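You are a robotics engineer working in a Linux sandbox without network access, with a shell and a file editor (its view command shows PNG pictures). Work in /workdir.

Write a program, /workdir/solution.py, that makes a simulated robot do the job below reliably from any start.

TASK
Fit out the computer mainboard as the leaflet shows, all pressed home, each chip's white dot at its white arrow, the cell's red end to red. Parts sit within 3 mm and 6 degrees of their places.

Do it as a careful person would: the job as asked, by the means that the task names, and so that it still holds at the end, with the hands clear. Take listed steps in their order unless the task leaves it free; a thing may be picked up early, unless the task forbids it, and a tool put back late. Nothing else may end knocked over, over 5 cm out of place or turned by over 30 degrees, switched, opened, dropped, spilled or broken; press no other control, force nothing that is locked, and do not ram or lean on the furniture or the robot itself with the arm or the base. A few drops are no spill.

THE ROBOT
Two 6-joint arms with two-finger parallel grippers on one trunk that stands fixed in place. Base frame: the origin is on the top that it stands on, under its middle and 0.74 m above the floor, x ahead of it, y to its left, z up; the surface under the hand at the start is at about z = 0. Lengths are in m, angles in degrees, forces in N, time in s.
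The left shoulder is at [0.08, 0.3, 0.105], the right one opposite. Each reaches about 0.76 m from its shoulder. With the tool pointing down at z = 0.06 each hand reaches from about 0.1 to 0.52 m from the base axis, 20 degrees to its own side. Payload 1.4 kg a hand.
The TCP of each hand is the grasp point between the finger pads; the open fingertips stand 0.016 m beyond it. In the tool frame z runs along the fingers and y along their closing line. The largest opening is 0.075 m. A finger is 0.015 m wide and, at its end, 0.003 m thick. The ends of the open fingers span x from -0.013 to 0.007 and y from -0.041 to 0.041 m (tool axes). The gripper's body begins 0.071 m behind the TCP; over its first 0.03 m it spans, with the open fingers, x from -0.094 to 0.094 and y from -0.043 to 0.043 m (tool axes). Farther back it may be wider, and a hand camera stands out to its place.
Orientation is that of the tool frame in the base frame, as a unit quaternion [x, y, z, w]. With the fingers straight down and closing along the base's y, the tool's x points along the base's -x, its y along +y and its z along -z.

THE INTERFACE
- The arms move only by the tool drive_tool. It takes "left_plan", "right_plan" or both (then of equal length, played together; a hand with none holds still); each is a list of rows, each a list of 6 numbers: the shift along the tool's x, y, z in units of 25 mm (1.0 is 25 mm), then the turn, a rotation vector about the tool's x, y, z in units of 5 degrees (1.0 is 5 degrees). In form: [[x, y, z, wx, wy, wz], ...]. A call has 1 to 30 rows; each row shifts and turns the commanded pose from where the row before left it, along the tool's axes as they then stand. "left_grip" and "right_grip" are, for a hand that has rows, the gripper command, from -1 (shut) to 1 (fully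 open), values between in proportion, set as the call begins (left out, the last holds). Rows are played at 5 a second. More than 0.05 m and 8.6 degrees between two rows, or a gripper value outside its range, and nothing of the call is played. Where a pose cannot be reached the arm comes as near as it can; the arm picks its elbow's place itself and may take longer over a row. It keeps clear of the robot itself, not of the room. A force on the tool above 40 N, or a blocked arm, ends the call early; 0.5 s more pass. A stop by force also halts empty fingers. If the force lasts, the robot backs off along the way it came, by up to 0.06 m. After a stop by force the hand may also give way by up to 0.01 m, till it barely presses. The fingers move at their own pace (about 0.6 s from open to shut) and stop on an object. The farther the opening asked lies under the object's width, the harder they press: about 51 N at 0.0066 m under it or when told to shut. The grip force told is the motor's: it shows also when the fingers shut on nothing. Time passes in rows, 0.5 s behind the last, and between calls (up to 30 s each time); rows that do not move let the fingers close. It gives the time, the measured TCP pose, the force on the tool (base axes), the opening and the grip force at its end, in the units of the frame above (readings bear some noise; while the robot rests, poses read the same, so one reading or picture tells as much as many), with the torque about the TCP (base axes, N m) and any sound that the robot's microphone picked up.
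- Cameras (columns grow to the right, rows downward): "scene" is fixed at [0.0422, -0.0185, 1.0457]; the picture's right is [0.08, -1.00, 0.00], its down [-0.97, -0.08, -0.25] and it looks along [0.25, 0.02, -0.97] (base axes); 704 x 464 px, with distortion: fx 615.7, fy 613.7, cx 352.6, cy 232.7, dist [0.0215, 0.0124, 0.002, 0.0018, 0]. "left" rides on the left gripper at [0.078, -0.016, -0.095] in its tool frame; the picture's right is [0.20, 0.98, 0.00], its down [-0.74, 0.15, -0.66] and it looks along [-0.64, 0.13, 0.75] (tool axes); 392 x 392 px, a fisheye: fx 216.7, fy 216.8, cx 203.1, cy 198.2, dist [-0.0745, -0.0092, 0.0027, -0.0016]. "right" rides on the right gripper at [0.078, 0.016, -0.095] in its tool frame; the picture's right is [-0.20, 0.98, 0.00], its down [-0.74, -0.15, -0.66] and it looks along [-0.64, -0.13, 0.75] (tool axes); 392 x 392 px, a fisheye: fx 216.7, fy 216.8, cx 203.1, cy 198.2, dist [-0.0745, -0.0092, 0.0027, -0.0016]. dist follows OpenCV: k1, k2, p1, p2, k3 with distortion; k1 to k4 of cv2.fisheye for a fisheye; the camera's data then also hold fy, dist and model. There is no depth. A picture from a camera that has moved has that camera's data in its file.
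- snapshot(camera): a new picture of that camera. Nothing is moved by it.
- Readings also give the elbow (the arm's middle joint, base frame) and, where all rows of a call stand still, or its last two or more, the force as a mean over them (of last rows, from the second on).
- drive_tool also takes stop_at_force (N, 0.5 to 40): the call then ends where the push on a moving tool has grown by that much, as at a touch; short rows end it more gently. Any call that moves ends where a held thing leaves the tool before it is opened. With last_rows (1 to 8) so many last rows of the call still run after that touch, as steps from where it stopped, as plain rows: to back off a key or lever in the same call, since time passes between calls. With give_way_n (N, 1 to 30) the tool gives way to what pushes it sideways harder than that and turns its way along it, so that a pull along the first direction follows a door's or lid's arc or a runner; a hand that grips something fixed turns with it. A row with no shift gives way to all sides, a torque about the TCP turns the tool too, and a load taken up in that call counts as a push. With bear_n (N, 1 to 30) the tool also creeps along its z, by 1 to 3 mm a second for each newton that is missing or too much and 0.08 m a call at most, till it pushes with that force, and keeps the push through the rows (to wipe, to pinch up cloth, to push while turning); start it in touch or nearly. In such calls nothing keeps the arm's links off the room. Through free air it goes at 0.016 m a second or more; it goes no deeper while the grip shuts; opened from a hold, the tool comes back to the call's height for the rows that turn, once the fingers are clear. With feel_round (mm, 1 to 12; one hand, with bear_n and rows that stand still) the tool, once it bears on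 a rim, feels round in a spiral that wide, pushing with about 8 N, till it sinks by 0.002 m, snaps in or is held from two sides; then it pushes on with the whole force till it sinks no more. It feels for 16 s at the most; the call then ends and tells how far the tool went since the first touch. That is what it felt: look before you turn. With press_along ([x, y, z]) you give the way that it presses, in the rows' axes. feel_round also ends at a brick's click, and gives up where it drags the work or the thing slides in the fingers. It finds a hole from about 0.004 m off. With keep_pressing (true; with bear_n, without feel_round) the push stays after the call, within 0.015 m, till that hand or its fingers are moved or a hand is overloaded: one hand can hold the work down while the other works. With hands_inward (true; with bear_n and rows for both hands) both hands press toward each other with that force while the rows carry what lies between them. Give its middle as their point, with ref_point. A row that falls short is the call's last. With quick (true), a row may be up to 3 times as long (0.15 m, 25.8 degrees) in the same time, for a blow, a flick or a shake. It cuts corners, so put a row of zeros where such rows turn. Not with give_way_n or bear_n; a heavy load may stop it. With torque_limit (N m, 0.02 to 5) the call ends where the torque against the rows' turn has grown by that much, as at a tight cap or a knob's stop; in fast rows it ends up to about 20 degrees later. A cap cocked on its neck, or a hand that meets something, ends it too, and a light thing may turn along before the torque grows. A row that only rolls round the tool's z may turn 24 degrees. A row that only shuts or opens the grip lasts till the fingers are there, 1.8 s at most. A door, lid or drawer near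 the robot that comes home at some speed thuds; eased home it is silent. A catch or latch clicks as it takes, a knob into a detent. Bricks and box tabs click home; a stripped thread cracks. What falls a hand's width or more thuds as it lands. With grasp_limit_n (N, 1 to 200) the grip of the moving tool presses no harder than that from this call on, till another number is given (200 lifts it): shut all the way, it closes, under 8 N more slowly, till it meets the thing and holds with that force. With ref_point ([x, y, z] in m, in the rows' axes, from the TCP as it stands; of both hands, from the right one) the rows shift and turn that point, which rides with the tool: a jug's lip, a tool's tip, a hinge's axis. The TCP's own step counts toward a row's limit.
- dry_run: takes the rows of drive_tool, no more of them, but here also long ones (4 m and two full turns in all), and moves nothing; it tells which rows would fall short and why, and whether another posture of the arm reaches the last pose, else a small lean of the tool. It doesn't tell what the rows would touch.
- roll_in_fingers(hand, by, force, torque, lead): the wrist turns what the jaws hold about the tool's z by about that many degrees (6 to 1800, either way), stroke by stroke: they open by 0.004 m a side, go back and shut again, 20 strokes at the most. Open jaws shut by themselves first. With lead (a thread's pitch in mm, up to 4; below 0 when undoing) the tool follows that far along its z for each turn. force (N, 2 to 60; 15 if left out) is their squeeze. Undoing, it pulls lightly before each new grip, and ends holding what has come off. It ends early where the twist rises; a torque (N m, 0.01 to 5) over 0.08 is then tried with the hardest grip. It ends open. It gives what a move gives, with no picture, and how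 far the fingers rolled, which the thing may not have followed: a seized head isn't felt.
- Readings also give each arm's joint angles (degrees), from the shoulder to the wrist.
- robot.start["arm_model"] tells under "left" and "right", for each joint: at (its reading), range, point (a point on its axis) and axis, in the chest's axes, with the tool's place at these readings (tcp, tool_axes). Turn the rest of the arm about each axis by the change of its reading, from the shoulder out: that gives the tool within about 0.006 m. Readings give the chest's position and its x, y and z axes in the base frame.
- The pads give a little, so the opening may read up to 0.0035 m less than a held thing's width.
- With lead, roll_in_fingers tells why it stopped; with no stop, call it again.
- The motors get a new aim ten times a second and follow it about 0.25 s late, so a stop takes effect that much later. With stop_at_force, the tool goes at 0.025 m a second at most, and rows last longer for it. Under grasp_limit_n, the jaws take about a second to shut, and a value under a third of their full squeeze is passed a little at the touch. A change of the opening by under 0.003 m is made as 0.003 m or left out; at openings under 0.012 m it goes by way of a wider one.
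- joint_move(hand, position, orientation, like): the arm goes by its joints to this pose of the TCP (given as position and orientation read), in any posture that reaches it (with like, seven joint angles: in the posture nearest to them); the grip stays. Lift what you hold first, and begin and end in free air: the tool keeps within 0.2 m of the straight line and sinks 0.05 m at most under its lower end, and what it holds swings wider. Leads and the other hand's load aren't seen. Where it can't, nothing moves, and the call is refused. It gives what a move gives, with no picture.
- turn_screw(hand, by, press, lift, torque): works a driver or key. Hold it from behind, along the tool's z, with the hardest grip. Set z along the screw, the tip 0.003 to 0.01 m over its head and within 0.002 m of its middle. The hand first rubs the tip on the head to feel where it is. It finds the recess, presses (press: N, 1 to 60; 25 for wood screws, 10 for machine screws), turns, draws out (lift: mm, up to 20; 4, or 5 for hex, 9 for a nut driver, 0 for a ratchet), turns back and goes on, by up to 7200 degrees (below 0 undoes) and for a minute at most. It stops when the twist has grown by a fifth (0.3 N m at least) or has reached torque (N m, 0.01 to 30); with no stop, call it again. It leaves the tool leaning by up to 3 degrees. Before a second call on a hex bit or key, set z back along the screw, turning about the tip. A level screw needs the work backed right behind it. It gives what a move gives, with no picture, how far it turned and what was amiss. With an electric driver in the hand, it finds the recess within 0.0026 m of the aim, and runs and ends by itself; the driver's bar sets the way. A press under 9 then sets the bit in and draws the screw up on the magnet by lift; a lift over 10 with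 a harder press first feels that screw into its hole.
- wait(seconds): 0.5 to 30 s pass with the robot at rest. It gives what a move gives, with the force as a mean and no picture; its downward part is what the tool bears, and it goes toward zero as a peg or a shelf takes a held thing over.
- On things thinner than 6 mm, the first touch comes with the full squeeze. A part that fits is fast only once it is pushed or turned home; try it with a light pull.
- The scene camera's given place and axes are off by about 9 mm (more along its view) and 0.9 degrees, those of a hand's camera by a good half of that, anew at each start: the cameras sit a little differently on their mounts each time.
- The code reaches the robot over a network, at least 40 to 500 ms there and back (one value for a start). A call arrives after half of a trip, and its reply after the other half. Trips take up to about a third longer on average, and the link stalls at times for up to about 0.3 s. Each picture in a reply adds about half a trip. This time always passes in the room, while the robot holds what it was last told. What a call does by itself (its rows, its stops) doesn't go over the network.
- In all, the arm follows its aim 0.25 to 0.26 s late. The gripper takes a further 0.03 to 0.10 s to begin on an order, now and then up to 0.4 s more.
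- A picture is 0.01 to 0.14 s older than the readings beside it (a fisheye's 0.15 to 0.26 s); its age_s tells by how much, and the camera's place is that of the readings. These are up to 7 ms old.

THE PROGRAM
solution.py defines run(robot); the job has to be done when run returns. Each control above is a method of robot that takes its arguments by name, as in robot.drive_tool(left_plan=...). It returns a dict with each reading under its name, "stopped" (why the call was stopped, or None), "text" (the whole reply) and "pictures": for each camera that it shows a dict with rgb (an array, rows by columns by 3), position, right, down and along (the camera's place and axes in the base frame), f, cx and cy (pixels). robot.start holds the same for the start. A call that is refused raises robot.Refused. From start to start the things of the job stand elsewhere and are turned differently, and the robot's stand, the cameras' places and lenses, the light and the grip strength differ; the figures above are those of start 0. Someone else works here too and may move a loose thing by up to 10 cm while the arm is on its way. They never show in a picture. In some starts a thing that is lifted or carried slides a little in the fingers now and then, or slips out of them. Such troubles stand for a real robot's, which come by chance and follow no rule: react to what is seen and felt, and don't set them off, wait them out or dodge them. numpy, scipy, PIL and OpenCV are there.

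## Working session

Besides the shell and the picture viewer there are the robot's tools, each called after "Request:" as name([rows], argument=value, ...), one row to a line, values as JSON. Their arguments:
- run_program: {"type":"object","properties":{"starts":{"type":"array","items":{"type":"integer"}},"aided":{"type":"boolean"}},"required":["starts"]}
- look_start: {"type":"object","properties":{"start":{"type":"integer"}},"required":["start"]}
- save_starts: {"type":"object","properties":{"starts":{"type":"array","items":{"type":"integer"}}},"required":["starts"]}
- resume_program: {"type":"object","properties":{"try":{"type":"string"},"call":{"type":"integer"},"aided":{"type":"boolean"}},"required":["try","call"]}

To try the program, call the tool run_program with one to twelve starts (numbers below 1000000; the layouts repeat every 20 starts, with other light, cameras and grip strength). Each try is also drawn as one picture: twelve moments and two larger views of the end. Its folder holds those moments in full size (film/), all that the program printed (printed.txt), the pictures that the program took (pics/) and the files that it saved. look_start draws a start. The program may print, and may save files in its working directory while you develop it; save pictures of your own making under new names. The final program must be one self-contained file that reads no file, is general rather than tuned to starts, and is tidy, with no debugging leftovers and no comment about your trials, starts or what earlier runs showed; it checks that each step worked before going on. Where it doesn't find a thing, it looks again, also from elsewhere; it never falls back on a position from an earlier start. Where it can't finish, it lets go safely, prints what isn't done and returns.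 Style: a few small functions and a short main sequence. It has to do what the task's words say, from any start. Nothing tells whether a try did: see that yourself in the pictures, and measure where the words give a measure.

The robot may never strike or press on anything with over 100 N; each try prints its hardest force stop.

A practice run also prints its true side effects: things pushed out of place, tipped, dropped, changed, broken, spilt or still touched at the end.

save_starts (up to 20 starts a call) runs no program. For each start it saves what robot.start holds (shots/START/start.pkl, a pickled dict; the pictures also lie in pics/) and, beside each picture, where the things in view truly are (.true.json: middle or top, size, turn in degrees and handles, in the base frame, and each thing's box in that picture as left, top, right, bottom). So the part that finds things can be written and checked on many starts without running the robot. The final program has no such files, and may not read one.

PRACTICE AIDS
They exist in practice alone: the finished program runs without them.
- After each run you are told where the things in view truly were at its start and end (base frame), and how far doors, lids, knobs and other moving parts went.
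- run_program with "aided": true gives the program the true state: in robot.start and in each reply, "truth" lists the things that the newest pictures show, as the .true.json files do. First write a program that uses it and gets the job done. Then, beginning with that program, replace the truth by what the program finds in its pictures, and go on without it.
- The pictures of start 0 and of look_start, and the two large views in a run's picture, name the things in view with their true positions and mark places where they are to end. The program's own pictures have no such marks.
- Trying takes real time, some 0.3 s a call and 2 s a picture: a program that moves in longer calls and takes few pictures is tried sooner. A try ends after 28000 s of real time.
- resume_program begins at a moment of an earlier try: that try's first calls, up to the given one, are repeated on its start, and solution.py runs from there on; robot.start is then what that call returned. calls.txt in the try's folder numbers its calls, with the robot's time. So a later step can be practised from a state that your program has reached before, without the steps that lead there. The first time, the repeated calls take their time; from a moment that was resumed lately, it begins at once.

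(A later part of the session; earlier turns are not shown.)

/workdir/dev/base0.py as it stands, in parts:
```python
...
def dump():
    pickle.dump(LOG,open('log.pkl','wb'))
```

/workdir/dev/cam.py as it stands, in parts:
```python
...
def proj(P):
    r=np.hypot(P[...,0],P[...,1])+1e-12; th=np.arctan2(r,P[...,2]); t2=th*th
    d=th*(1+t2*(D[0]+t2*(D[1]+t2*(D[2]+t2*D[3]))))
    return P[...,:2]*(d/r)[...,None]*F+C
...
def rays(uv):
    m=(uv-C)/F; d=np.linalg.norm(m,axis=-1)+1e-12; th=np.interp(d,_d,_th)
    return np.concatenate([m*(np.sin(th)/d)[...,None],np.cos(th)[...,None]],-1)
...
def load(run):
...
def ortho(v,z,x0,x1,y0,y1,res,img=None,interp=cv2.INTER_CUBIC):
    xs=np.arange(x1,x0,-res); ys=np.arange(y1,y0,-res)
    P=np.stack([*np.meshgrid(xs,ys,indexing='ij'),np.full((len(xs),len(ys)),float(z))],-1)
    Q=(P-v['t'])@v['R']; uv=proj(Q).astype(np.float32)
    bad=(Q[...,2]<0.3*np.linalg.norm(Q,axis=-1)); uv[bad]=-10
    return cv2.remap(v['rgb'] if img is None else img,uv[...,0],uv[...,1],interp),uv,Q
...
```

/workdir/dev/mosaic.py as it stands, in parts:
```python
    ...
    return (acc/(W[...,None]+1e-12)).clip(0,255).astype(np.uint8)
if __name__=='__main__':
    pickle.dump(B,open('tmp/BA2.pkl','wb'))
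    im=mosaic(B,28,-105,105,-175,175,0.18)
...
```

View /workdir/tmp/a.png

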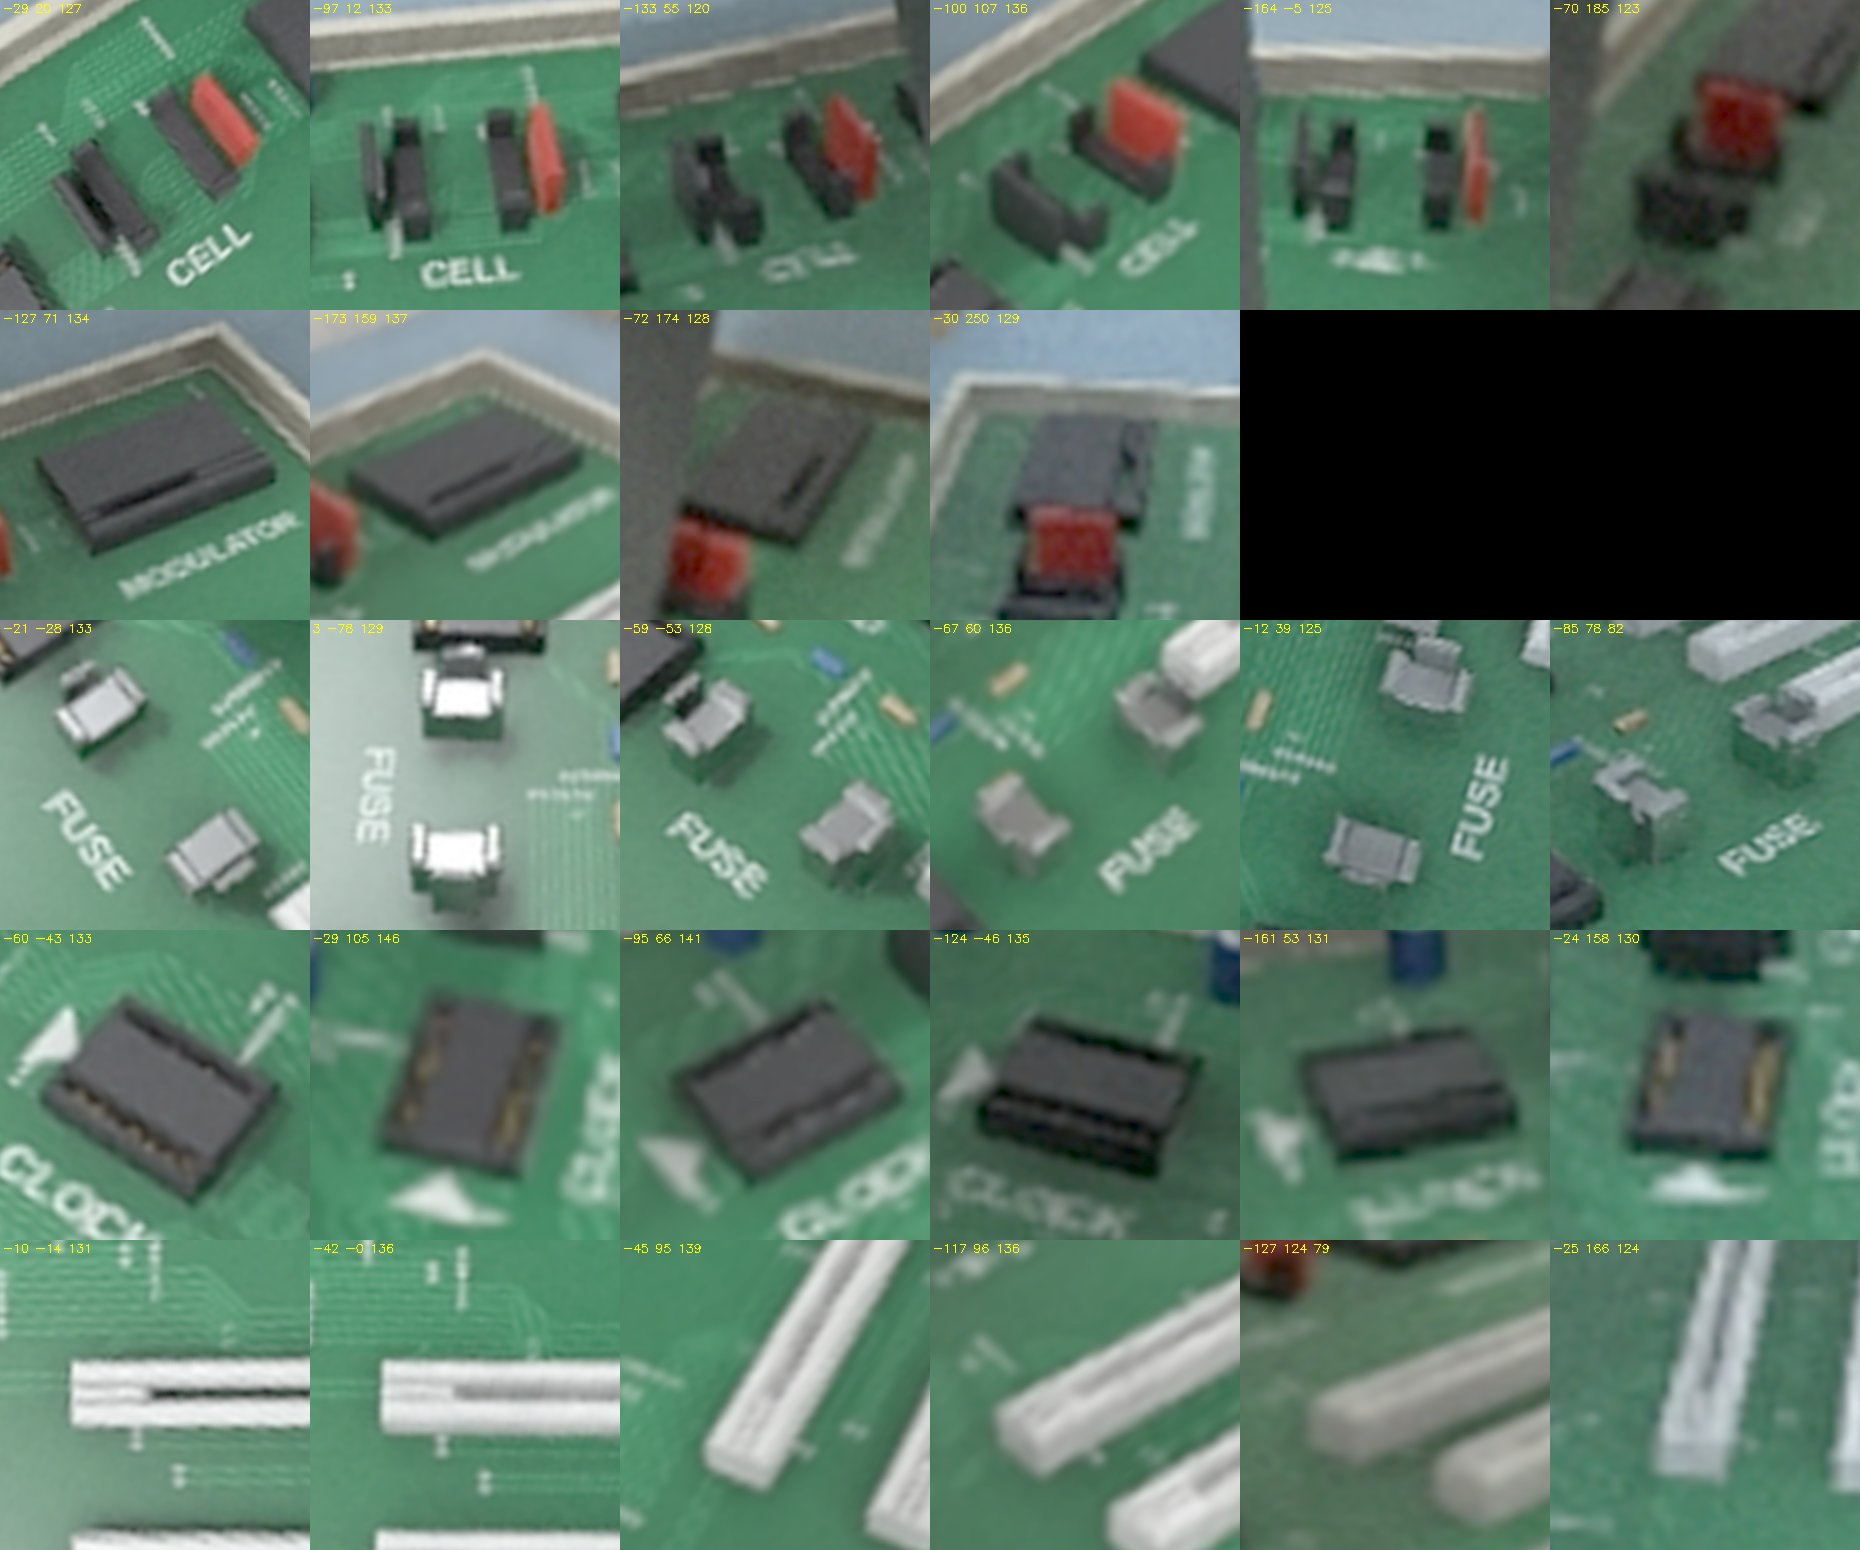

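```bash
cd /workdir; cat > dev/track.py <<'E'
import numpy as np, cv2
from scipy.spatial import ConvexHull
from scipy.spatial.transform import Rotation as Rot
from cam import proj, rays

class Solid:
    def __init__(s, pts, colour, step=2.0):
        s.v=np.array(pts,float); s.colour=np.array(colour,float); s.step=step
        eq=ConvexHull(s.v).equations
        s.planes=eq[np.unique(eq.round(4)+0.0,axis=0,return_index=True)[1]]
        on=abs(s.v@s.planes[:,:3].T+s.planes[:,3])<1e-3
        s.edges=[(i,j) for i in range(len(s.v)) for j in range(i) if (on[i]&on[j]).sum()>=2]
        s.mid=s.v.mean(0); s.radius=np.linalg.norm(s.v-s.mid,axis=1).max()
        a=[]
        for i,j in s.edges:
            L=np.linalg.norm(s.v[i]-s.v[j])
            if step and L>1.4:
                n=max(1,int((L-1.5)/step)); a+=[(i,j,t) for t in 0.5+(np.arange(n)-(n-1)/2)*step/L]
        s.samp=np.array(a).reshape(-1,3)
def boxv(x0,x1,y0,y1,z0,z1): return [(x,y,z) for x in (x0,x1) for y in (y0,y1) for z in (z0,z1)]
def cast(solids,o,d):
    depth=np.full(len(d),1e4); who=np.full(len(d),-1); face=np.zeros(len(d),int)
    for k,s in enumerate(solids):
        c=s.mid-o; L=np.linalg.norm(c)
        i=np.flatnonzero(d@c>np.sqrt(L*L-s.radius**2)) if L>s.radius else np.arange(len(d))
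        if not len(i): continue
        den=d[i]@s.planes[:,:3].T; t=-(s.planes[:,:3]@o+s.planes[:,3])/np.where(abs(den)<1e-9,1e-9,den)
        tin=np.where(den<=-1e-9,t,-1e9); f=tin.argmax(1); tin=tin.max(1); tout=np.where(den>-1e-9,t,1e9).min(1)
        h=(tin<tout)&(tin>0)&(tin<depth[i]); depth[i[h]]=tin[h]; who[i[h]]=k; face[i[h]]=f[h]
    return depth,who,face
def points(solids,sel=None):
    A=[];Bv=[];T=[];K=[]
    for k,s in enumerate(solids):
        i=s.samp[:,:2].astype(int); A.append(s.v[i[:,0]]);Bv.append(s.v[i[:,1]]);T.append(s.samp[:,2]);K.append(np.full(len(i),k))
    A,Bv,T,K=map(np.concatenate,(A,Bv,T,K)); E=Bv-A
    return A+E*T[:,None],E/np.linalg.norm(E,axis=1)[:,None],K
def edges(solids,v,mincon=35,clear=1.6):
    P,E,K=points(solids); R,t=v['R'],v['t']
    Q=(P-t)@R; uv=proj(Q); L=np.linalg.norm(Q,axis=1)
    ok=(Q[:,2]>0.53*L)&(uv>6).all(1)&(uv<385).all(1)
    idx=np.flatnonzero(ok); idx=idx[v['mask'][uv[idx,1].astype(int),uv[idx,0].astype(int)]==0]
    tg=proj((P[idx]+E[idx]*0.1-t)@R)-uv[idx]; ln=np.linalg.norm(tg,axis=1); n=np.c_[-tg[:,1],tg[:,0]]/(ln[:,None]+1e-9)
    off=np.array([-clear,-0.25,0.25,clear])
    dep,who,face=cast(solids,t,(rays(uv[idx,None]+n[:,None]*off[None,:,None])@R.T).reshape(-1,3))
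    dep=dep.reshape(-1,4); who=who.reshape(-1,4); col=np.array([s.colour for s in solids]+[np.full(3,np.nan)])[who]
    own=((who[:,1:3]==K[idx,None])&(abs(dep[:,1:3]-L[idx,None])<3)).any(1)&(dep[:,1:3].min(1)>L[idx]-3)
    dc=col[:,2]-col[:,1]; con=np.linalg.norm(dc,axis=1)
    good=own&(con>mincon)&(np.linalg.norm(col[:,0]-col[:,1],axis=1)<0.3*con)&(np.linalg.norm(col[:,3]-col[:,2],axis=1)<0.3*con)&(ln>0.04)
    return idx[good],uv[idx][good],n[good],dc[good],K[idx][good]
def measure(img,uv,n,dc,reach):
    s=np.arange(-reach-2.5,reach+2.51,0.5); tg=np.c_[n[:,1],-n[:,0]]
    pr=0
    for a in (-1,0,1):
        m=(uv[:,None]+tg[:,None]*a+n[:,None]*s[None,:,None]).astype(np.float32)
        pr=pr+cv2.remap(img,m[...,0],m[...,1],cv2.INTER_CUBIC)/3
    k=np.arange(-4,5)*0.5; k=k*np.exp(-k*k/(2*0.7**2)); k/=(k*np.arange(-4,5)*0.5).sum()
    g=cv2.filter2D(pr,-1,k[None].astype(np.float32))[:,4:-4]; s=s[4:-4]
    c=dc/np.linalg.norm(dc,axis=1)[:,None]; al=np.einsum('nkc,nc->nk',g,c)
    sc=al-0.7*np.sqrt(np.maximum((g*g).sum(2)-al*al,0))
    pk=(al[:,1:-1]>=al[:,:-2])&(al[:,1:-1]>al[:,2:])
    val=np.where(pk,np.minimum(sc[:,1:-1],0.15*np.linalg.norm(dc,axis=1)[:,None]+0.2*sc[:,1:-1])*np.exp(-0.5*(s[1:-1]/reach)**2),-1)
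    j=val.argmax(1)+1; i=np.arange(len(j)); a,b,c=al[i,j-1],al[i,j],al[i,j+1]
    d=s[j]+0.25*(a-c)/np.minimum(a-2*b+c,-1e-6)
    return d,np.where(val.max(1)>0,sc[i,j],0)
E
cat > dev/fitboard.py <<'E'
import sys; sys.path.insert(0,'dev')
from cam import *; from track import *
import copy
GREEN=(40,105,60);BLACK=(42,42,45);WHITE=(205,205,205);CREAM=(175,170,150);MAT=(120,148,175);RED=(160,45,40);TAN=(175,150,105);TEAL=(25,110,100);WOOD=(170,135,85)
p0=dict(zb=27,hs=4.5,xa=49.5,xb=0,xc=-49.5,sw=10.2,l52=27.3,l37=20,l19=10.8,sw19=8.2,y1=110.5,y2=30.5,y3=118,y4=56.5,y5=-4.5,y6=-29.5,y7=110.5,y8=30.5,
 ar0=1.2,ar1=6.8,arw=5.5,mx0=0.5,mdx=22.2,mw=4.3,my0=-48,my1=-146,mh=7,dx0=42.5,dx1=68,dy0=-100,dy1=-143,dh=6,tx=89,ty=157,tw=3,tz=34,px=84.5,py=153,
 rx0=46,rx1=62,ry0=-82.5,ry1=-84.5,rh=14,matx=150,maty=365,matz=14,ct=27.3)
def model(p):
    g=type('P',(),p); S=[]
    S.append((boxv(-g.tx+g.tw,g.tx-g.tw,-g.ty+g.tw,g.ty-g.tw,15,g.zb-1.7),CREAM,0))
    S.append((boxv(-g.px,g.px,-g.py,g.py,g.zb-1.6,g.zb),GREEN,0))
    for x,y,l,w in [(g.xa,g.y1,g.l52,g.sw),(g.xa,g.y2,g.l52,g.sw),(g.xb,g.y3,g.l37,g.sw),(g.xb,g.y4,g.l37,g.sw),(g.xb,g.y5,g.l37,g.sw),(g.xa,g.y6,g.l19,g.sw19),(g.xc,g.y7,g.l52,g.sw),(g.xc,g.y8,g.l52,g.sw)]:
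        S.append((boxv(x-w,x+w,y-l,y+l,g.zb,g.zb+g.hs),BLACK,2))
        S.append(([(x+a,y+l+b,g.zb+z) for a,b in ((0,g.ar0),(g.arw,g.ar1),(-g.arw,g.ar1)) for z in (0,.02)],WHITE,1.5))
    for i in range(4): S.append((boxv(g.mx0-i*g.mdx-g.mw,g.mx0-i*g.mdx+g.mw,g.my1,g.my0,g.zb,g.zb+g.mh),WHITE,2))
    S.append((boxv(g.dx0,g.dx1,g.dy1,g.dy0,g.zb,g.zb+g.dh),BLACK,2))
    S.append((boxv(g.rx0,g.rx1,g.ry1,g.ry0,g.zb,g.zb+g.rh),RED,1.5))
    for s in (-1,1):
        S.append((boxv(s*(g.tx-g.tw),s*g.tx,-g.ty,g.ty,g.matz,g.tz),CREAM,3)); S.append((boxv(-g.tx,g.tx,s*(g.ty-g.tw),s*g.ty,g.matz,g.tz),CREAM,3))
        S.append((boxv(s*g.tx,s*(g.tx+11),-20,20,14,26),WOOD,0)); S.append((boxv(-20,20,s*g.ty,s*(g.ty+11),14,26),WOOD,0))
    S.append((boxv(-g.matx,g.matx,-g.maty,g.maty,0,g.matz),MAT,0))
    return S
def refit(V,model,p,free,priors=(),iters=8,move_cams=True,reaches=(4,3,3,2,2,2,2,2,2,2,2,2),**kw):
    for it in range(iters):
        solids=[Solid(*s) for s in model(p)]; P,E,K=points(solids); dP=[]
        for k in free:
            q=dict(p); q[k]+=0.01; ss=[copy.copy(s) for s in solids]
            for s,m in zip(ss,model(q)): s.v=np.array(m[0],float)
            dP.append((points(ss)[0]-P)/0.01)
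        dP=np.array(dP); H=np.eye(len(free)+1)*0.05; b=np.zeros(len(free)+1); keep=[]; res=[]
        for v in V:
            idx,uv,n,dc,k=edges(solids,v,**kw)
            if len(idx)<5: continue
            d,s=measure(v['img'],uv,n,dc,reaches[it]); Q=(P[idx]-v['t'])@v['R']
            G=np.stack([((proj(Q+e*0.01)-uv)*n).sum(1)/0.01 for e in np.eye(3)],1)@v['R'].T
            Jp=np.c_[np.einsum('kni,ni->nk',dP[:,idx],G),-np.sign(dc.sum(1))]; Jc=np.c_[-np.cross(P[idx]-v['t'],G),-G]
            d=d-Jp[:,-1]*p.get('bloom',0)
            w=np.clip(s/12,0,1)**2/(1+(d/(0.2*reaches[it]))**2)**2
            res.append(np.c_[abs(d),k,s])
            if move_cams:
                A=np.linalg.inv(Jc.T@(Jc*w[:,None])+np.diag([1e2]*3+[1e-2]*3)); Cc=Jc.T@(Jp*w[:,None]); bc=Jc.T@(w*d)
                H+=Jp.T@(Jp*w[:,None])-Cc.T@A@Cc; b+=Jp.T@(w*d)-Cc.T@A@bc; keep.append((v,A,Cc,bc))
            else: H+=Jp.T@(Jp*w[:,None]); b+=Jp.T@(w*d)
        x=np.linalg.solve(H,b)
        for k,dx in zip(list(free)+['bloom'],x): p[k]=p.get(k,0)+dx
        for v,A,Cc,bc in keep:
            c=A@(bc-Cc@x); v['R']=Rot.from_rotvec(c[:3]).as_matrix()@v['R']; v['t']=v['t']+c[3:]
        res=np.vstack(res)
    print('median',np.median(res[:,0]).round(3),len(res)); sd=np.sqrt(np.diag(np.linalg.inv(H)))*0.3
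    print(', '.join('%s=%.2f%s'%(k,p[k],'?' if e>0.1 else '') for k,e in zip(list(free)+['bloom'],sd)))
    return p
def overlay(v,solids,sc=3,**kw):
    idx,uv,n,dc,k=edges(solids,v,**kw); d,s=measure(v['img'],uv,n,dc,2)
    im=cv2.resize(v['rgb'][...,::-1],None,fx=sc,fy=sc,interpolation=cv2.INTER_CUBIC)
    for a,e,q in zip(uv,d,s): cv2.circle(im,tuple(((a+0.5)*sc-0.5).round().astype(int)),1,(0,255,255) if abs(e)<0.6 and q>4 else (0,0,255),-1)
    return im
if __name__=='__main__':
    B=pickle.load(open('tmp/BA2.pkl','rb'))
    for v in B: v['img']=v['rgb'].astype(np.float32); v['t']=v['t']+[1.7,1.5,-1]
    p=dict(p0)
    free=[k for k in p if k not in ('zb','tx','ty','matx','maty','ct')]
    refit(B,model,p,free,iters=10)
    pickle.dump((B,p),open('tmp/BA3.pkl','wb'))
    S=[Solid(*s) for s in model(p)]
    cv2.imwrite('tmp/a.png',np.hstack([overlay(B[0],S,2.4),overlay([v for v in B if v['side']=='right'][8],S,2.4)]))
E
sed -i 's/cv2.circle(im,tuple(((a+0.5)\*sc-0.5).round().astype(int))/cv2.circle(im,tuple(int(z) for z in ((a+0.5)*sc-0.5).round())/' dev/fitboard.py; time python3 dev/fitboard.py
```

```text
median 0.163 45964
hs=4.01, xa=48.08, xb=-0.12, xc=-48.24, sw=10.48, l52=27.68, l37=20.00, l19=11.06, sw19=8.48, y1=108.18, y2=29.84, y3=116.18, y4=55.96, y5=-4.23, y6=-30.32, y7=108.12, y8=29.81, ar0=0.84, ar1=5.75, arw=5.22, mx0=-0.14, mdx=22.05, mw=3.77, my0=-47.34, my1=-142.99, mh=5.64, dx0=40.87, dx1=67.30, dy0=-98.46, dy1=-140.71?, dh=5.40, tw=3.39, tz=33.11, px=84.50?, py=153.00?, rx0=45.10, rx1=59.08, ry0=-81.91, ry1=-84.14, rh=12.54, matz=17.23?, bloom=0.28
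real	0m8.191s
user	0m15.515s
sys	0m0.364s
```

View /workdir/tmp/a.png

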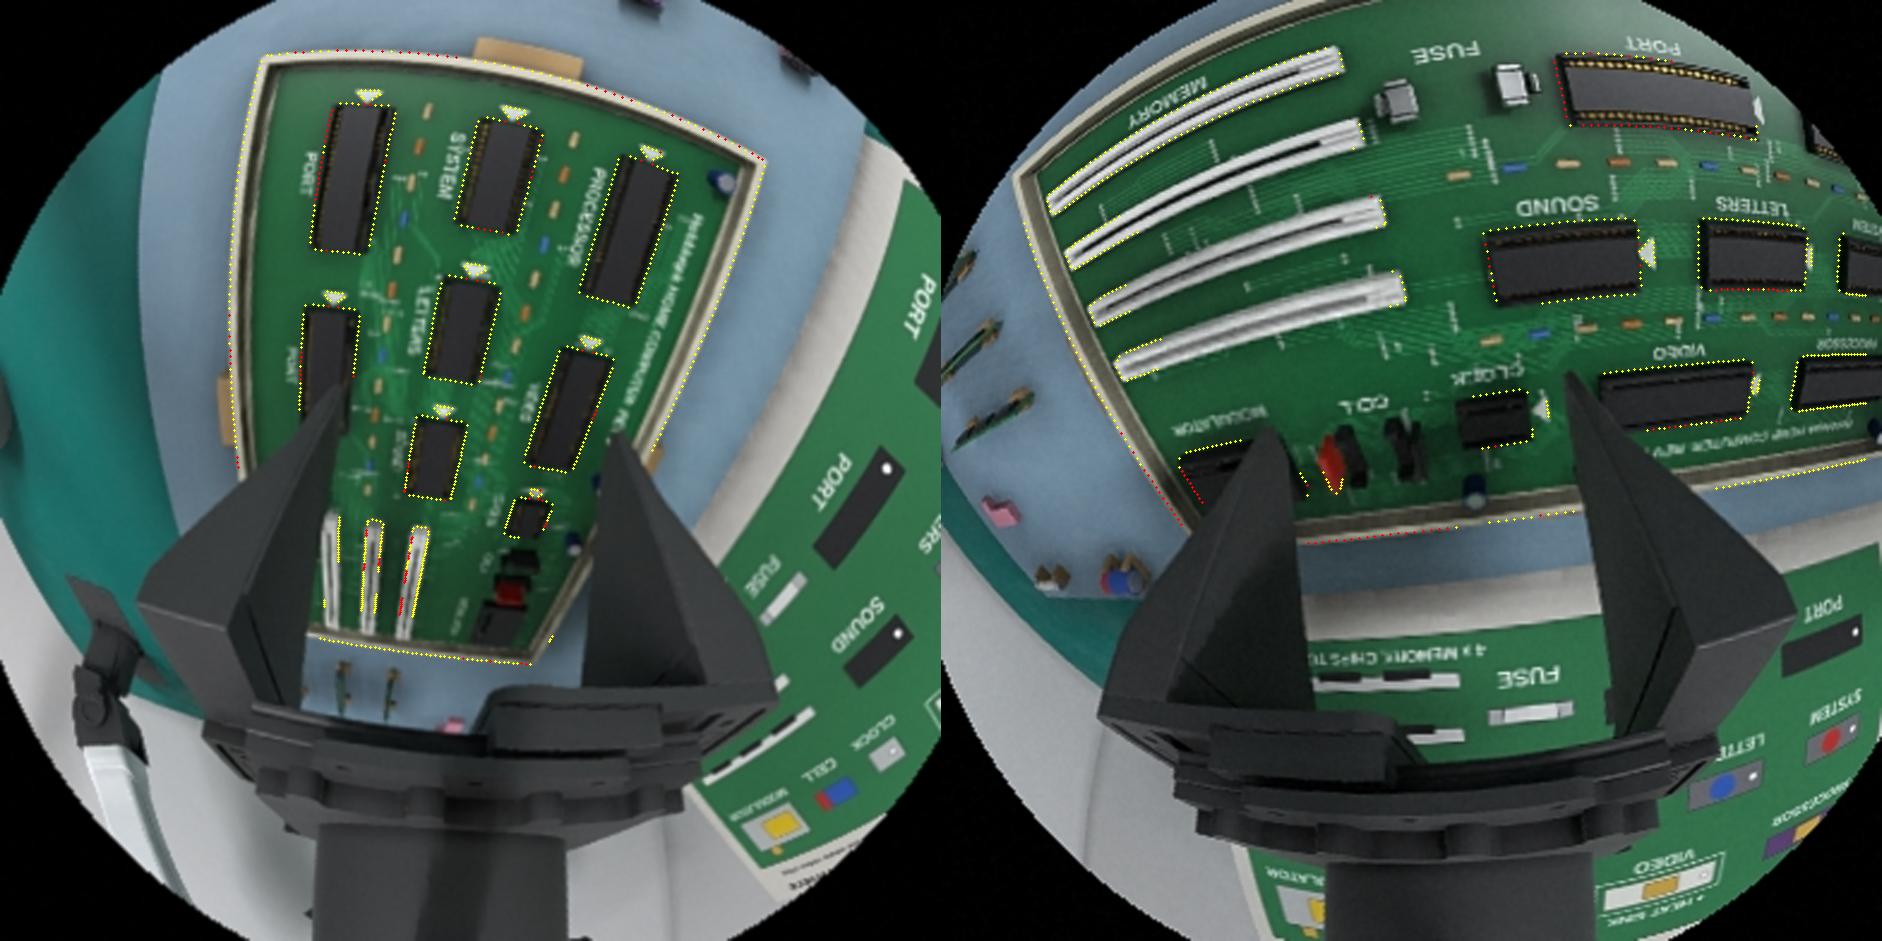

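```bash
cd /workdir; python3 - <<'E'
s=open('dev/track.py').read()
s=s[:s.index('def measure')]+'''
def lin(c): return (np.asarray(c,np.float32)/255)**2.2
def measure(img,uv,n,dc,reach):
    s=np.arange(-reach-2.5,reach+2.51,0.5); tg=np.c_[n[:,1],-n[:,0]]
    pr=0
    for a in (-1,0,1):
        m=(uv[:,None]+tg[:,None]*a+n[:,None]*s[None,:,None]).astype(np.float32)
        pr=pr+cv2.remap(img,m[...,0],m[...,1],cv2.INTER_CUBIC)/3
    k=np.arange(-4,5)*0.5; k=k*np.exp(-k*k/(2*0.7**2)); k/=(k*np.arange(-4,5)*0.5).sum(); k=k[None].astype(np.float32)
    g=cv2.filter2D(pr,-1,k)[:,4:-4]; s=s[4:-4]
    c=dc/np.linalg.norm(dc,axis=1)[:,None]; al=np.einsum('nkc,nc->nk',g,c)
    sc=al-0.7*np.sqrt(np.maximum((g*g).sum(2)-al*al,0))
    al=np.einsum('nkc,nc->nk',cv2.filter2D(lin(np.maximum(pr,0)),-1,k)[:,4:-4],c)
    pk=(al[:,1:-1]>=al[:,:-2])&(al[:,1:-1]>al[:,2:])
    val=np.where(pk,np.minimum(sc[:,1:-1],0.15*np.linalg.norm(dc,axis=1)[:,None]+0.2*sc[:,1:-1])*np.exp(-0.5*(s[1:-1]/reach)**2),-1)
    j=val.argmax(1)+1; i=np.arange(len(j)); a,b,c=al[i,j-1],al[i,j],al[i,j+1]
    d=s[j]+0.25*(a-c)/np.minimum(a-2*b+c,-1e-9)
    return d,np.where(val.max(1)>0,sc[i,j],0)
def coarse(v,solids,sig,rng=np.random.default_rng(0)):
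    P,E,K=points(solids); idx,uv,n,dc,k=edges(solids,v)
    sel=rng.permutation(len(idx))[:300]; idx,uv,n,dc=idx[sel],uv[sel],n[sel],dc[sel]
    Q=(P[idx]-v['t'])@v['R']; c=dc/np.linalg.norm(dc,axis=1)[:,None]
    X=rng.normal(size=(4000,6))*sig
    for blur in (5,4,3,2.5,2,1.5):
        im=cv2.GaussianBlur(v['img'],(0,0),blur); gx=cv2.Sobel(im,-1,1,0)*blur/8; gy=cv2.Sobel(im,-1,0,1)*blur/8
        gx[v['mask']>0]=0; gy[v['mask']>0]=0
        m=proj((Q[None]-X[:,None,3:])@Rot.from_rotvec(X[:,:3]).as_matrix()).astype(np.float32)
        g=cv2.remap(gx,m[...,0],m[...,1],0)*n[:,:1].astype(np.float32)+cv2.remap(gy,m[...,0],m[...,1],0)*n[:,1:].astype(np.float32)
        al=(g*c).sum(2); sc=np.clip(al-0.5*np.sqrt(np.maximum((g*g).sum(2)-al*al,0)),0,12).mean(1)-0.02*((X/sig)**2).sum(1)
        o=np.argsort(-sc)[:40]; best=X[o[0]]; el=X[o]
        X=np.vstack([el,el[rng.integers(0,10,900)]+0.5*(el[rng.integers(0,40,900)]-el[rng.integers(0,40,900)])+rng.normal(size=(900,6))*sig*0.02*blur])
    v['t']=v['t']+v['R']@best[3:]; v['R']=v['R']@Rot.from_rotvec(best[:3]).as_matrix()
    return sc.max()
def fine(v,solids,reaches=(4,3,2,2)):
    P,E,K=points(solids)
    for reach in reaches:
        idx,uv,n,dc,k=edges(solids,v); d,s=measure(v['img'],uv,n,dc,reach); Q=(P[idx]-v['t'])@v['R']
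        G=np.stack([((proj(Q+e*0.01)-uv)*n).sum(1)/0.01 for e in np.eye(3)],1)@v['R'].T; J=np.c_[-np.cross(P[idx]-v['t'],G),-G]
        x=np.zeros(6)
        for kk in (1,0.5,0.3,0.2):
            w=np.clip(s/12,0,1)**2/(1+((d-J@x)/(kk*reach))**2)**2
            H=J.T@(J*w[:,None])+np.diag([3e2]*3+[2e-2]*3); x=np.linalg.solve(H,J.T@(w*d))
        v['R']=Rot.from_rotvec(x[:3]).as_matrix()@v['R']; v['t']=v['t']+x[3:]
    v['H']=H; good=(abs(d-J@x)<0.7)&(s>3)
    return good.mean(),good.sum()
'''
open('dev/track.py','w').write(s)
E
cat > dev/fitmat.py <<'E'
import sys; sys.path.insert(0,'dev')
from fitboard import *
B,p=pickle.load(open('tmp/BA3.pkl','rb'))
refit(B,model,p,[k for k in p if k not in ('zb','tx','ty','matx','maty','ct','bloom','matz')],iters=6)
dz=-3
for v in B: v['t']=v['t']+[0,0,dz]
p['zb']+=dz; p['tz']+=dz; p['matz']=14
p.update(cx=30,cdx=70,cy=232,cdy=88,cz=28,cw=7,c52=26,c37=18.5,c19=9.5,cw19=5.5,ch=4,pz=20)
def model2(p):
    g=type('P',(),p); S=model(p)
    S[-1]=(S[-1][0],MAT,4); S.append((boxv(-900,900,-900,900,-9,0),TEAL,0))
    for i,j,l,c in [(0,0,g.c52,(100,60,130)),(-1,1,g.c52,(230,230,230)),(-2,1,g.c19,(165,170,170)),(-1,0,g.c37,(105,105,115)),(0,1,g.c37,(105,105,115)),(1,0,g.c37,BLACK),(1,1,g.c52,BLACK),(-2,0,g.c52,BLACK)]:
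        x,y=g.cx+i*g.cdx,g.cy+j*g.cdy; w=g.cw19 if l<12 else g.cw
        S.append((boxv(x-w,x+w,y-l,y+l,g.cz-g.ch,g.cz),c,2)); S.append((boxv(x-w+.3,x+w-.3,y-l+.3,y+l-.3,14,g.cz-g.ch),c,0))
    for i in range(4): x=-3-39*i; S.append((boxv(x-.7,x+.7,-255-44.5,-255+44.5,14,35),(30,70,40),3))
    S.append((boxv(107,121,-247.5,-222.5,20,34),(40,70,170),2)); S.append((boxv(116,122,-336,-304,23,29),WHITE,2))
    return S
if __name__=='__main__':
    V=pickle.load(open('tmp/V_all.pkl','rb')); S=[Solid(*s) for s in model2(p)]
    import time
    for i,v in enumerate(V):
        v['img']=v['rgb'].astype(np.float32); v['R0'],v['t0']=v['R'],v['t']; t=time.time()
        sc=coarse(v,S,np.r_[[0.035]*3,[5]*3]); v['q']=fine(v,S)
        if i%6==0: print(i,v['run'],v['side'],v['t0'].round(),round(sc,1),np.round(v['q'],2),np.degrees(Rot.from_matrix(v['R']@v['R0'].T).as_rotvec()).round(1),(v['t']-v['t0']).round(1),round(time.time()-t,2))
    pickle.dump((V,p),open('tmp/V2.pkl','wb'))
    cv2.imwrite('tmp/a.png',np.hstack([overlay(V[2],S,2.4),overlay([v for v in V if v['side']=='right' and v['run']=='004_start14'][0],S,2.4)]))
E
time python3 dev/fitmat.py
```

```text
median 0.159 45758
hs=4.13, xa=48.14, xb=-0.07, xc=-48.18, sw=10.58, l52=27.72, l37=20.03, l19=11.08, sw19=8.59, y1=108.13, y2=29.81, y3=116.14, y4=55.90, y5=-4.25, y6=-30.35, y7=108.08, y8=29.79, ar0=1.16, ar1=5.70, arw=5.38, mx0=-0.17, mdx=22.06, mw=3.71, my0=-47.43, my1=-143.03, mh=5.77, dx0=40.81, dx1=67.38, dy0=-98.41, dy1=-140.83?, dh=5.29, tw=3.30, tz=33.30, px=84.50?, py=153.00?, rx0=45.10, rx1=59.06, ry0=-82.23, ry1=-84.20, rh=12.50, bloom=0.05
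0 003_start0 left [-18. 352. 194.] 9.7 [  0.53 310.  ] [ 2.6 -0.2  0.7] [ 1.4 -1.9 11.8] 0.47
6 003_start0 left [ 19. 161. 167.] 9.9 [  0.78 612.  ] [ 2.1 -1.   0.5] [-0.9 -1.6  5.1] 0.4
12 003_start0 right [ -41. -281.  194.] 8.1 [  0.47 247.  ] [ 0.7 -1.5 -0.3] [-5.4  1.5 -2.1] 0.36
18 003_start0 right [  22. -401.  165.] 8.3 [  0.46 239.  ] [ 0.4  0.3 -0.5] [-4.6 -1.2  4.3] 0.39
24 003_start0 right [-187.  -60.  230.] 9.5 [   0.62 1020.  ] [-0.4  0.2 -0. ] [-5.1 -1.8 -5.4] 0.47
30 004_start14 left [-79. 271. 154.] 8.2 [  0.61 358.  ] [2.2 0.4 1.6] [ 2.5  3.9 -3.5] 0.48
36 004_start14 left [-68.  51. 162.] 9.6 [  0.71 762.  ] [ 2.3 -1.   1.8] [ 3.6  2.1 -9.4] 0.41
42 004_start14 left [ -1.  76. 165.] 9.9 [  0.75 555.  ] [ 3.1 -0.7  1.6] [  0.   -0.3 -11.4] 0.4
48 004_start14 right [  58. -265.  161.] 7.6 [  0.63 121.  ] [-1.7 -0.4 -0.5] [ 8.6  6.7 -6. ] 0.25
54 004_start14 right [-107. -225.  173.] 9.3 [  0.36 139.  ] [-0.5 -1.  -0.8] [ 1.9 -7.2 -4.7] 0.36
60 004_start14 right [ -84. -171.  202.] 10.5 [  0.68 727.  ] [-1.  -1.3 -1. ] [ 2.6  6.2 -4.4] 0.46
66 004_start14 right [ -44. -263.  187.] 9.1 [  0.55 288.  ] [-2.  -3.2 -1.6] [-3.3 11.7 -8.5] 0.33
72 004_start14 right [   1. -208.  209.] 8.4 [  0.41 168.  ] [ 0.9 -0.2 -1.5] [  4.4 -11.1   0.7] 0.35
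78 004_start14 right [  32. -219.  172.] 9.1 [  0.61 110.  ] [-0.2 -2.  -0.2] [-2.  -5.7  2.1] 0.27
84 004_start18 left [  9. 258. 166.] 9.5 [  0.64 200.  ] [-0.1 -5.2 -0.7] [ -5.2   0.1 -11.3] 0.35
90 004_start18 left [-20. 192. 170.] 9.3 [  0.68 621.  ] [-0.5 -0.9 -0.8] [-1.6 -6.8 -5.2] 0.41
96 004_start18 left [ 39. 119. 164.] 9.9 [  0.74 871.  ] [-0.7 -1.9 -0.8] [-8.1 -7.5 -4.9] 0.43
102 004_start18 left [-60.  20. 162.] 9.8 [  0.83 949.  ] [-0.3 -2.8 -0.7] [ -1.1  -4.1 -10.7] 0.45
108 004_start18 right [  71. -359.  168.] 8.5 [  0.4 252. ] [-2.   1.6  0.1] [3.6 5.2 9. ] 0.39
114 004_start18 right [-228. -244.  167.] 9.9 [  0.75 608.  ] [-2.  -0.1 -0. ] [-3.   2.1  0.6] 0.43
120 004_start18 right [  28. -250.  219.] 9.2 [  0.54 178.  ] [-0.5 -2.5  0.1] [-13.   -2.3  -5.9] 0.35
126 004_start18 right [  14. -355.  202.] 7.5 [  0.53 318.  ] [-0.1 -1.3  0.4] [-7.6 -1.  -3.8] 0.43
132 004_start18 right [  26. -293.  212.] 8.6 [  0.58 131.  ] [-2.3  3.4 -1. ] [ 5.3 21.7 10.3] 0.23
138 004_start18 right [  31. -254.  226.] 9.1 [  0.45 204.  ] [-0.7  2.   0.1] [4.5 6.3 0.1] 0.32
144 005_start14 right [ -79. -303.  171.] 9.1 [  0.54 409.  ] [-2.4 -0.6  0.1] [-1.5  4.5  4.1] 0.41
150 005_start14 right [ -68. -142.  163.] 8.9 [  0.65 421.  ] [-1.7 -0.9 -0.4] [-3.6  9.3 -0.8] 0.46
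156 005_start14 right [-111.  -80.  164.] 9.9 [  0.69 670.  ] [-1.8 -1.6 -0.3] [ 3.5  5.7 -8.7] 0.43
162 005_start14 right [-93. -68. 118.] 9.2 [  0.65 486.  ] [-1.3 -1.7 -1. ] [ 4.   5.8 -5.3] 0.39
168 005_start14 right [ -19. -144.  168.] 9.6 [  0.63 512.  ] [-1.5 -1.4 -0.6] [-4.1  8.2 -3.1] 0.43
real	1m14.037s
user	1m16.237s
sys	0m4.895s
```

View /workdir/tmp/a.png

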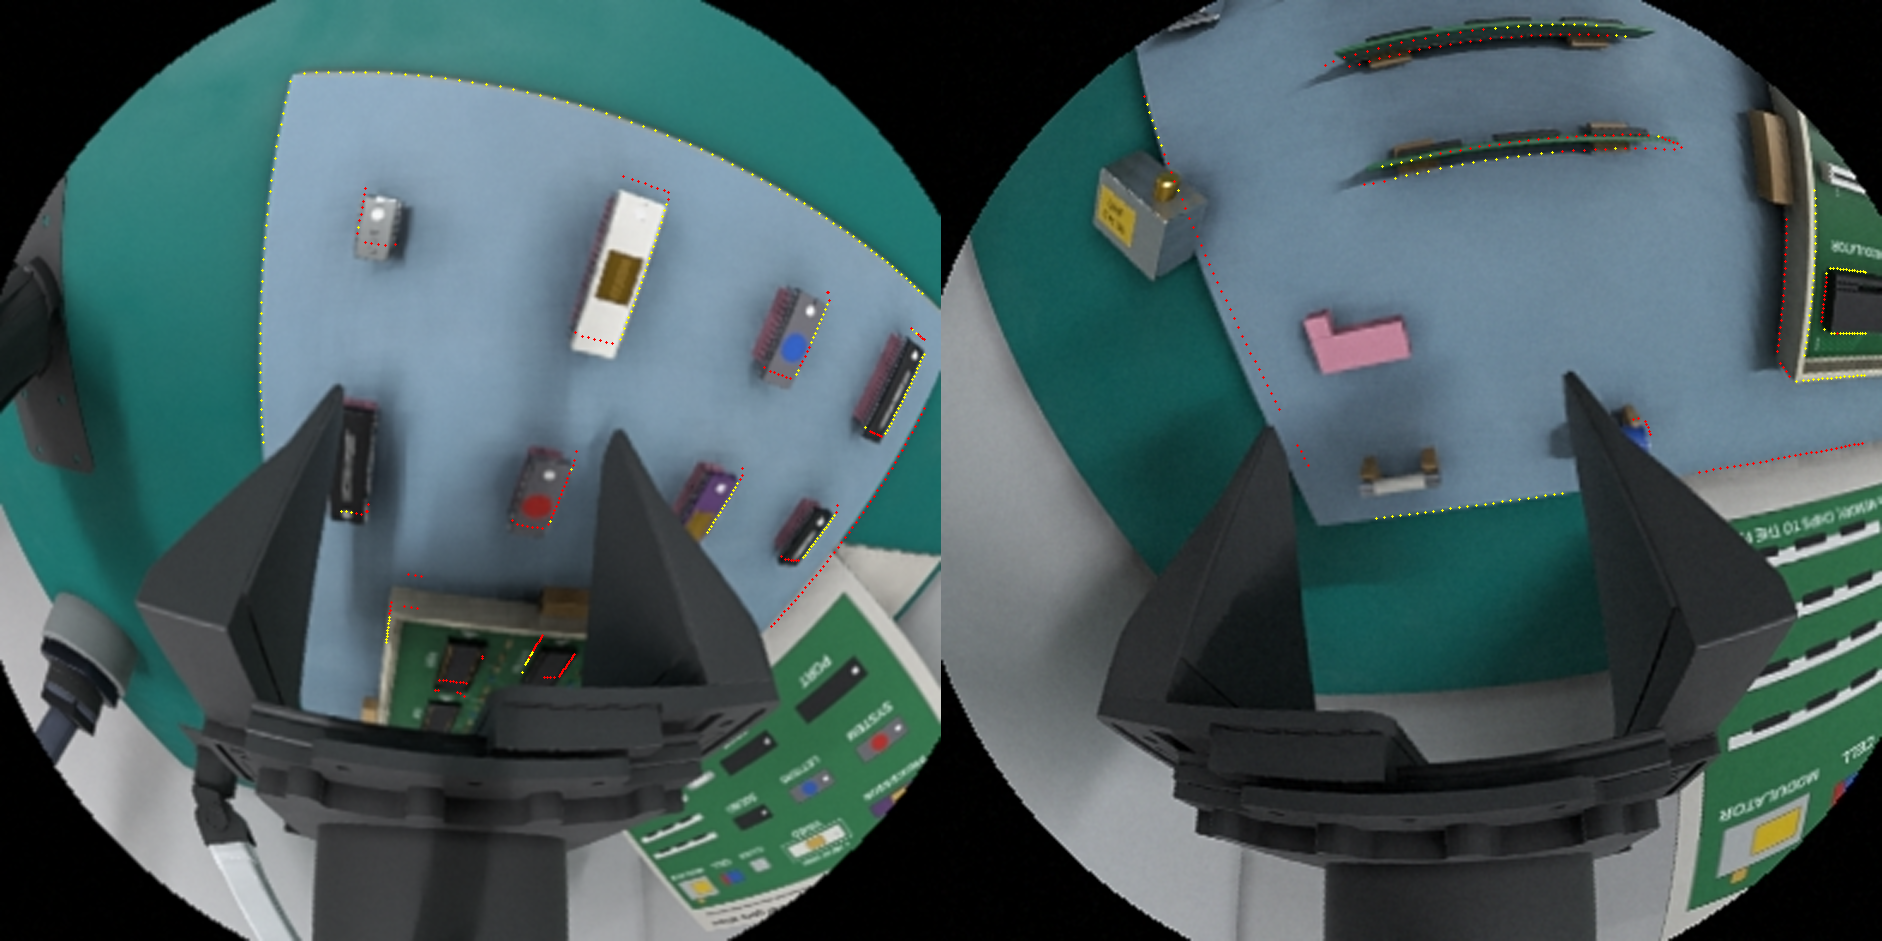

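```bash
cd /workdir; cat > dev/fitmat2.py <<'E'
import sys; sys.path.insert(0,'dev')
from fitboard import *
import io,contextlib
V,p=pickle.load(open('tmp/V2.pkl','rb'))
def model2(p,matstep=0):
    g=type('P',(),p); q=dict(p); q['tz']=p['zb']+p['th']; S=model(q)
    S[-1]=(S[-1][0],MAT,matstep); S.append((boxv(-900,900,-900,900,-9,0),TEAL,0))
    for i,j,l,c in [(0,0,g.c52,(100,60,130)),(-1,1,g.c52,(230,230,230)),(-2,1,g.c19,(165,170,170)),(-1,0,g.c37,(105,105,115)),(0,1,g.c37,(105,105,115)),(1,0,g.c37,BLACK),(1,1,g.c52,BLACK),(-2,0,g.c52,BLACK)]:
        x,y=g.cx+i*g.cdx,g.cy+j*g.cdy; w=g.cw19 if l<12 else g.cw
        S.append((boxv(x-w,x+w,y-l,y+l,g.cz-g.ch,g.cz),c,2)); S.append((boxv(x-w+.3,x+w-.3,y-l+.3,y+l-.3,14,g.cz-g.ch),c,0))
        yd=y+(l-g.dot)*(-1 if (i,j)==(-2,0) else 1)
        S.append(([(x+g.dr*np.cos(a),yd+g.dr*np.sin(a),g.cz+z) for a in np.arange(8)*np.pi/4 for z in (0,.03)],(240,240,240),1))
    return S
if __name__=='__main__':
    p.update(th=6.3,zb=28,dot=5,dr=2.3)
    W=[v for v in V if v['side']=='left']
    S=[Solid(*s) for s in model2(p)]
    for v in W:
        v['R'],v['t']=v['R0'],v['t0']; coarse(v,S,np.r_[[0.035]*3,[5]*3]); v['q']=fine(v,S)
    print(np.round([v['q'][0] for v in W],2))
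    refit([v for v in W if v['q'][0]>0.45],model2,p,['zb','cw','c52','c37','c19','cw19','dot','dr','cx','cy','cdx','cdy'],iters=8)
    pickle.dump((V,p),open('tmp/V3.pkl','wb'))
    ims=[]
    for v in (W[1],W[2],W[4]):
        im=ortho(v,14,-170,170,150,400,0.4)[0][...,::-1].copy()
        for y in range(150,400,10): cv2.putText(im,str(y),(int((400-y)/.4)-10,12+y%20),0,.35,(0,255,255),1); cv2.line(im,(int((400-y)/.4),25),(int((400-y)/.4),60),(0,255,255))
        for x in range(-170,170,10): cv2.putText(im,str(x),(0,int((170-x)/.4)+4),0,.35,(0,255,255),1); cv2.line(im,(30,int((170-x)/.4)),(75,int((170-x)/.4)),(0,255,255))
        ims.append(im)
    cv2.imwrite('tmp/a.png',np.hstack(ims))
E
time python3 dev/fitmat2.py
```

```text
[0.74 0.76 0.79 0.76 0.76 0.9  0.89 0.91 0.86 0.91 0.86 0.88 0.77 0.62 0.73 0.64 0.68 0.7  0.65 0.74 0.84 0.85 0.88 0.82 0.81 0.82 0.86 0.8  0.85 0.83 0.89 0.87 0.74
 0.86 0.78 0.63 0.75 0.58 0.74 0.73 0.65 0.79 0.82 0.87 0.84 0.87 0.88 0.85 0.9  0.87 0.89 0.83 0.86 0.91 0.82 0.82 0.69 0.76 0.87]
median 0.176 45522
zb=27.07, cw=6.99, c52=26.15, c37=18.54, c19=9.31, cw19=5.47, dot=4.97?, dr=1.74?, cx=30.26, cy=232.62, cdx=70.34, cdy=88.51, bloom=0.05
real	0m32.718s
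user	0m31.013s
sys	0m2.098s
```

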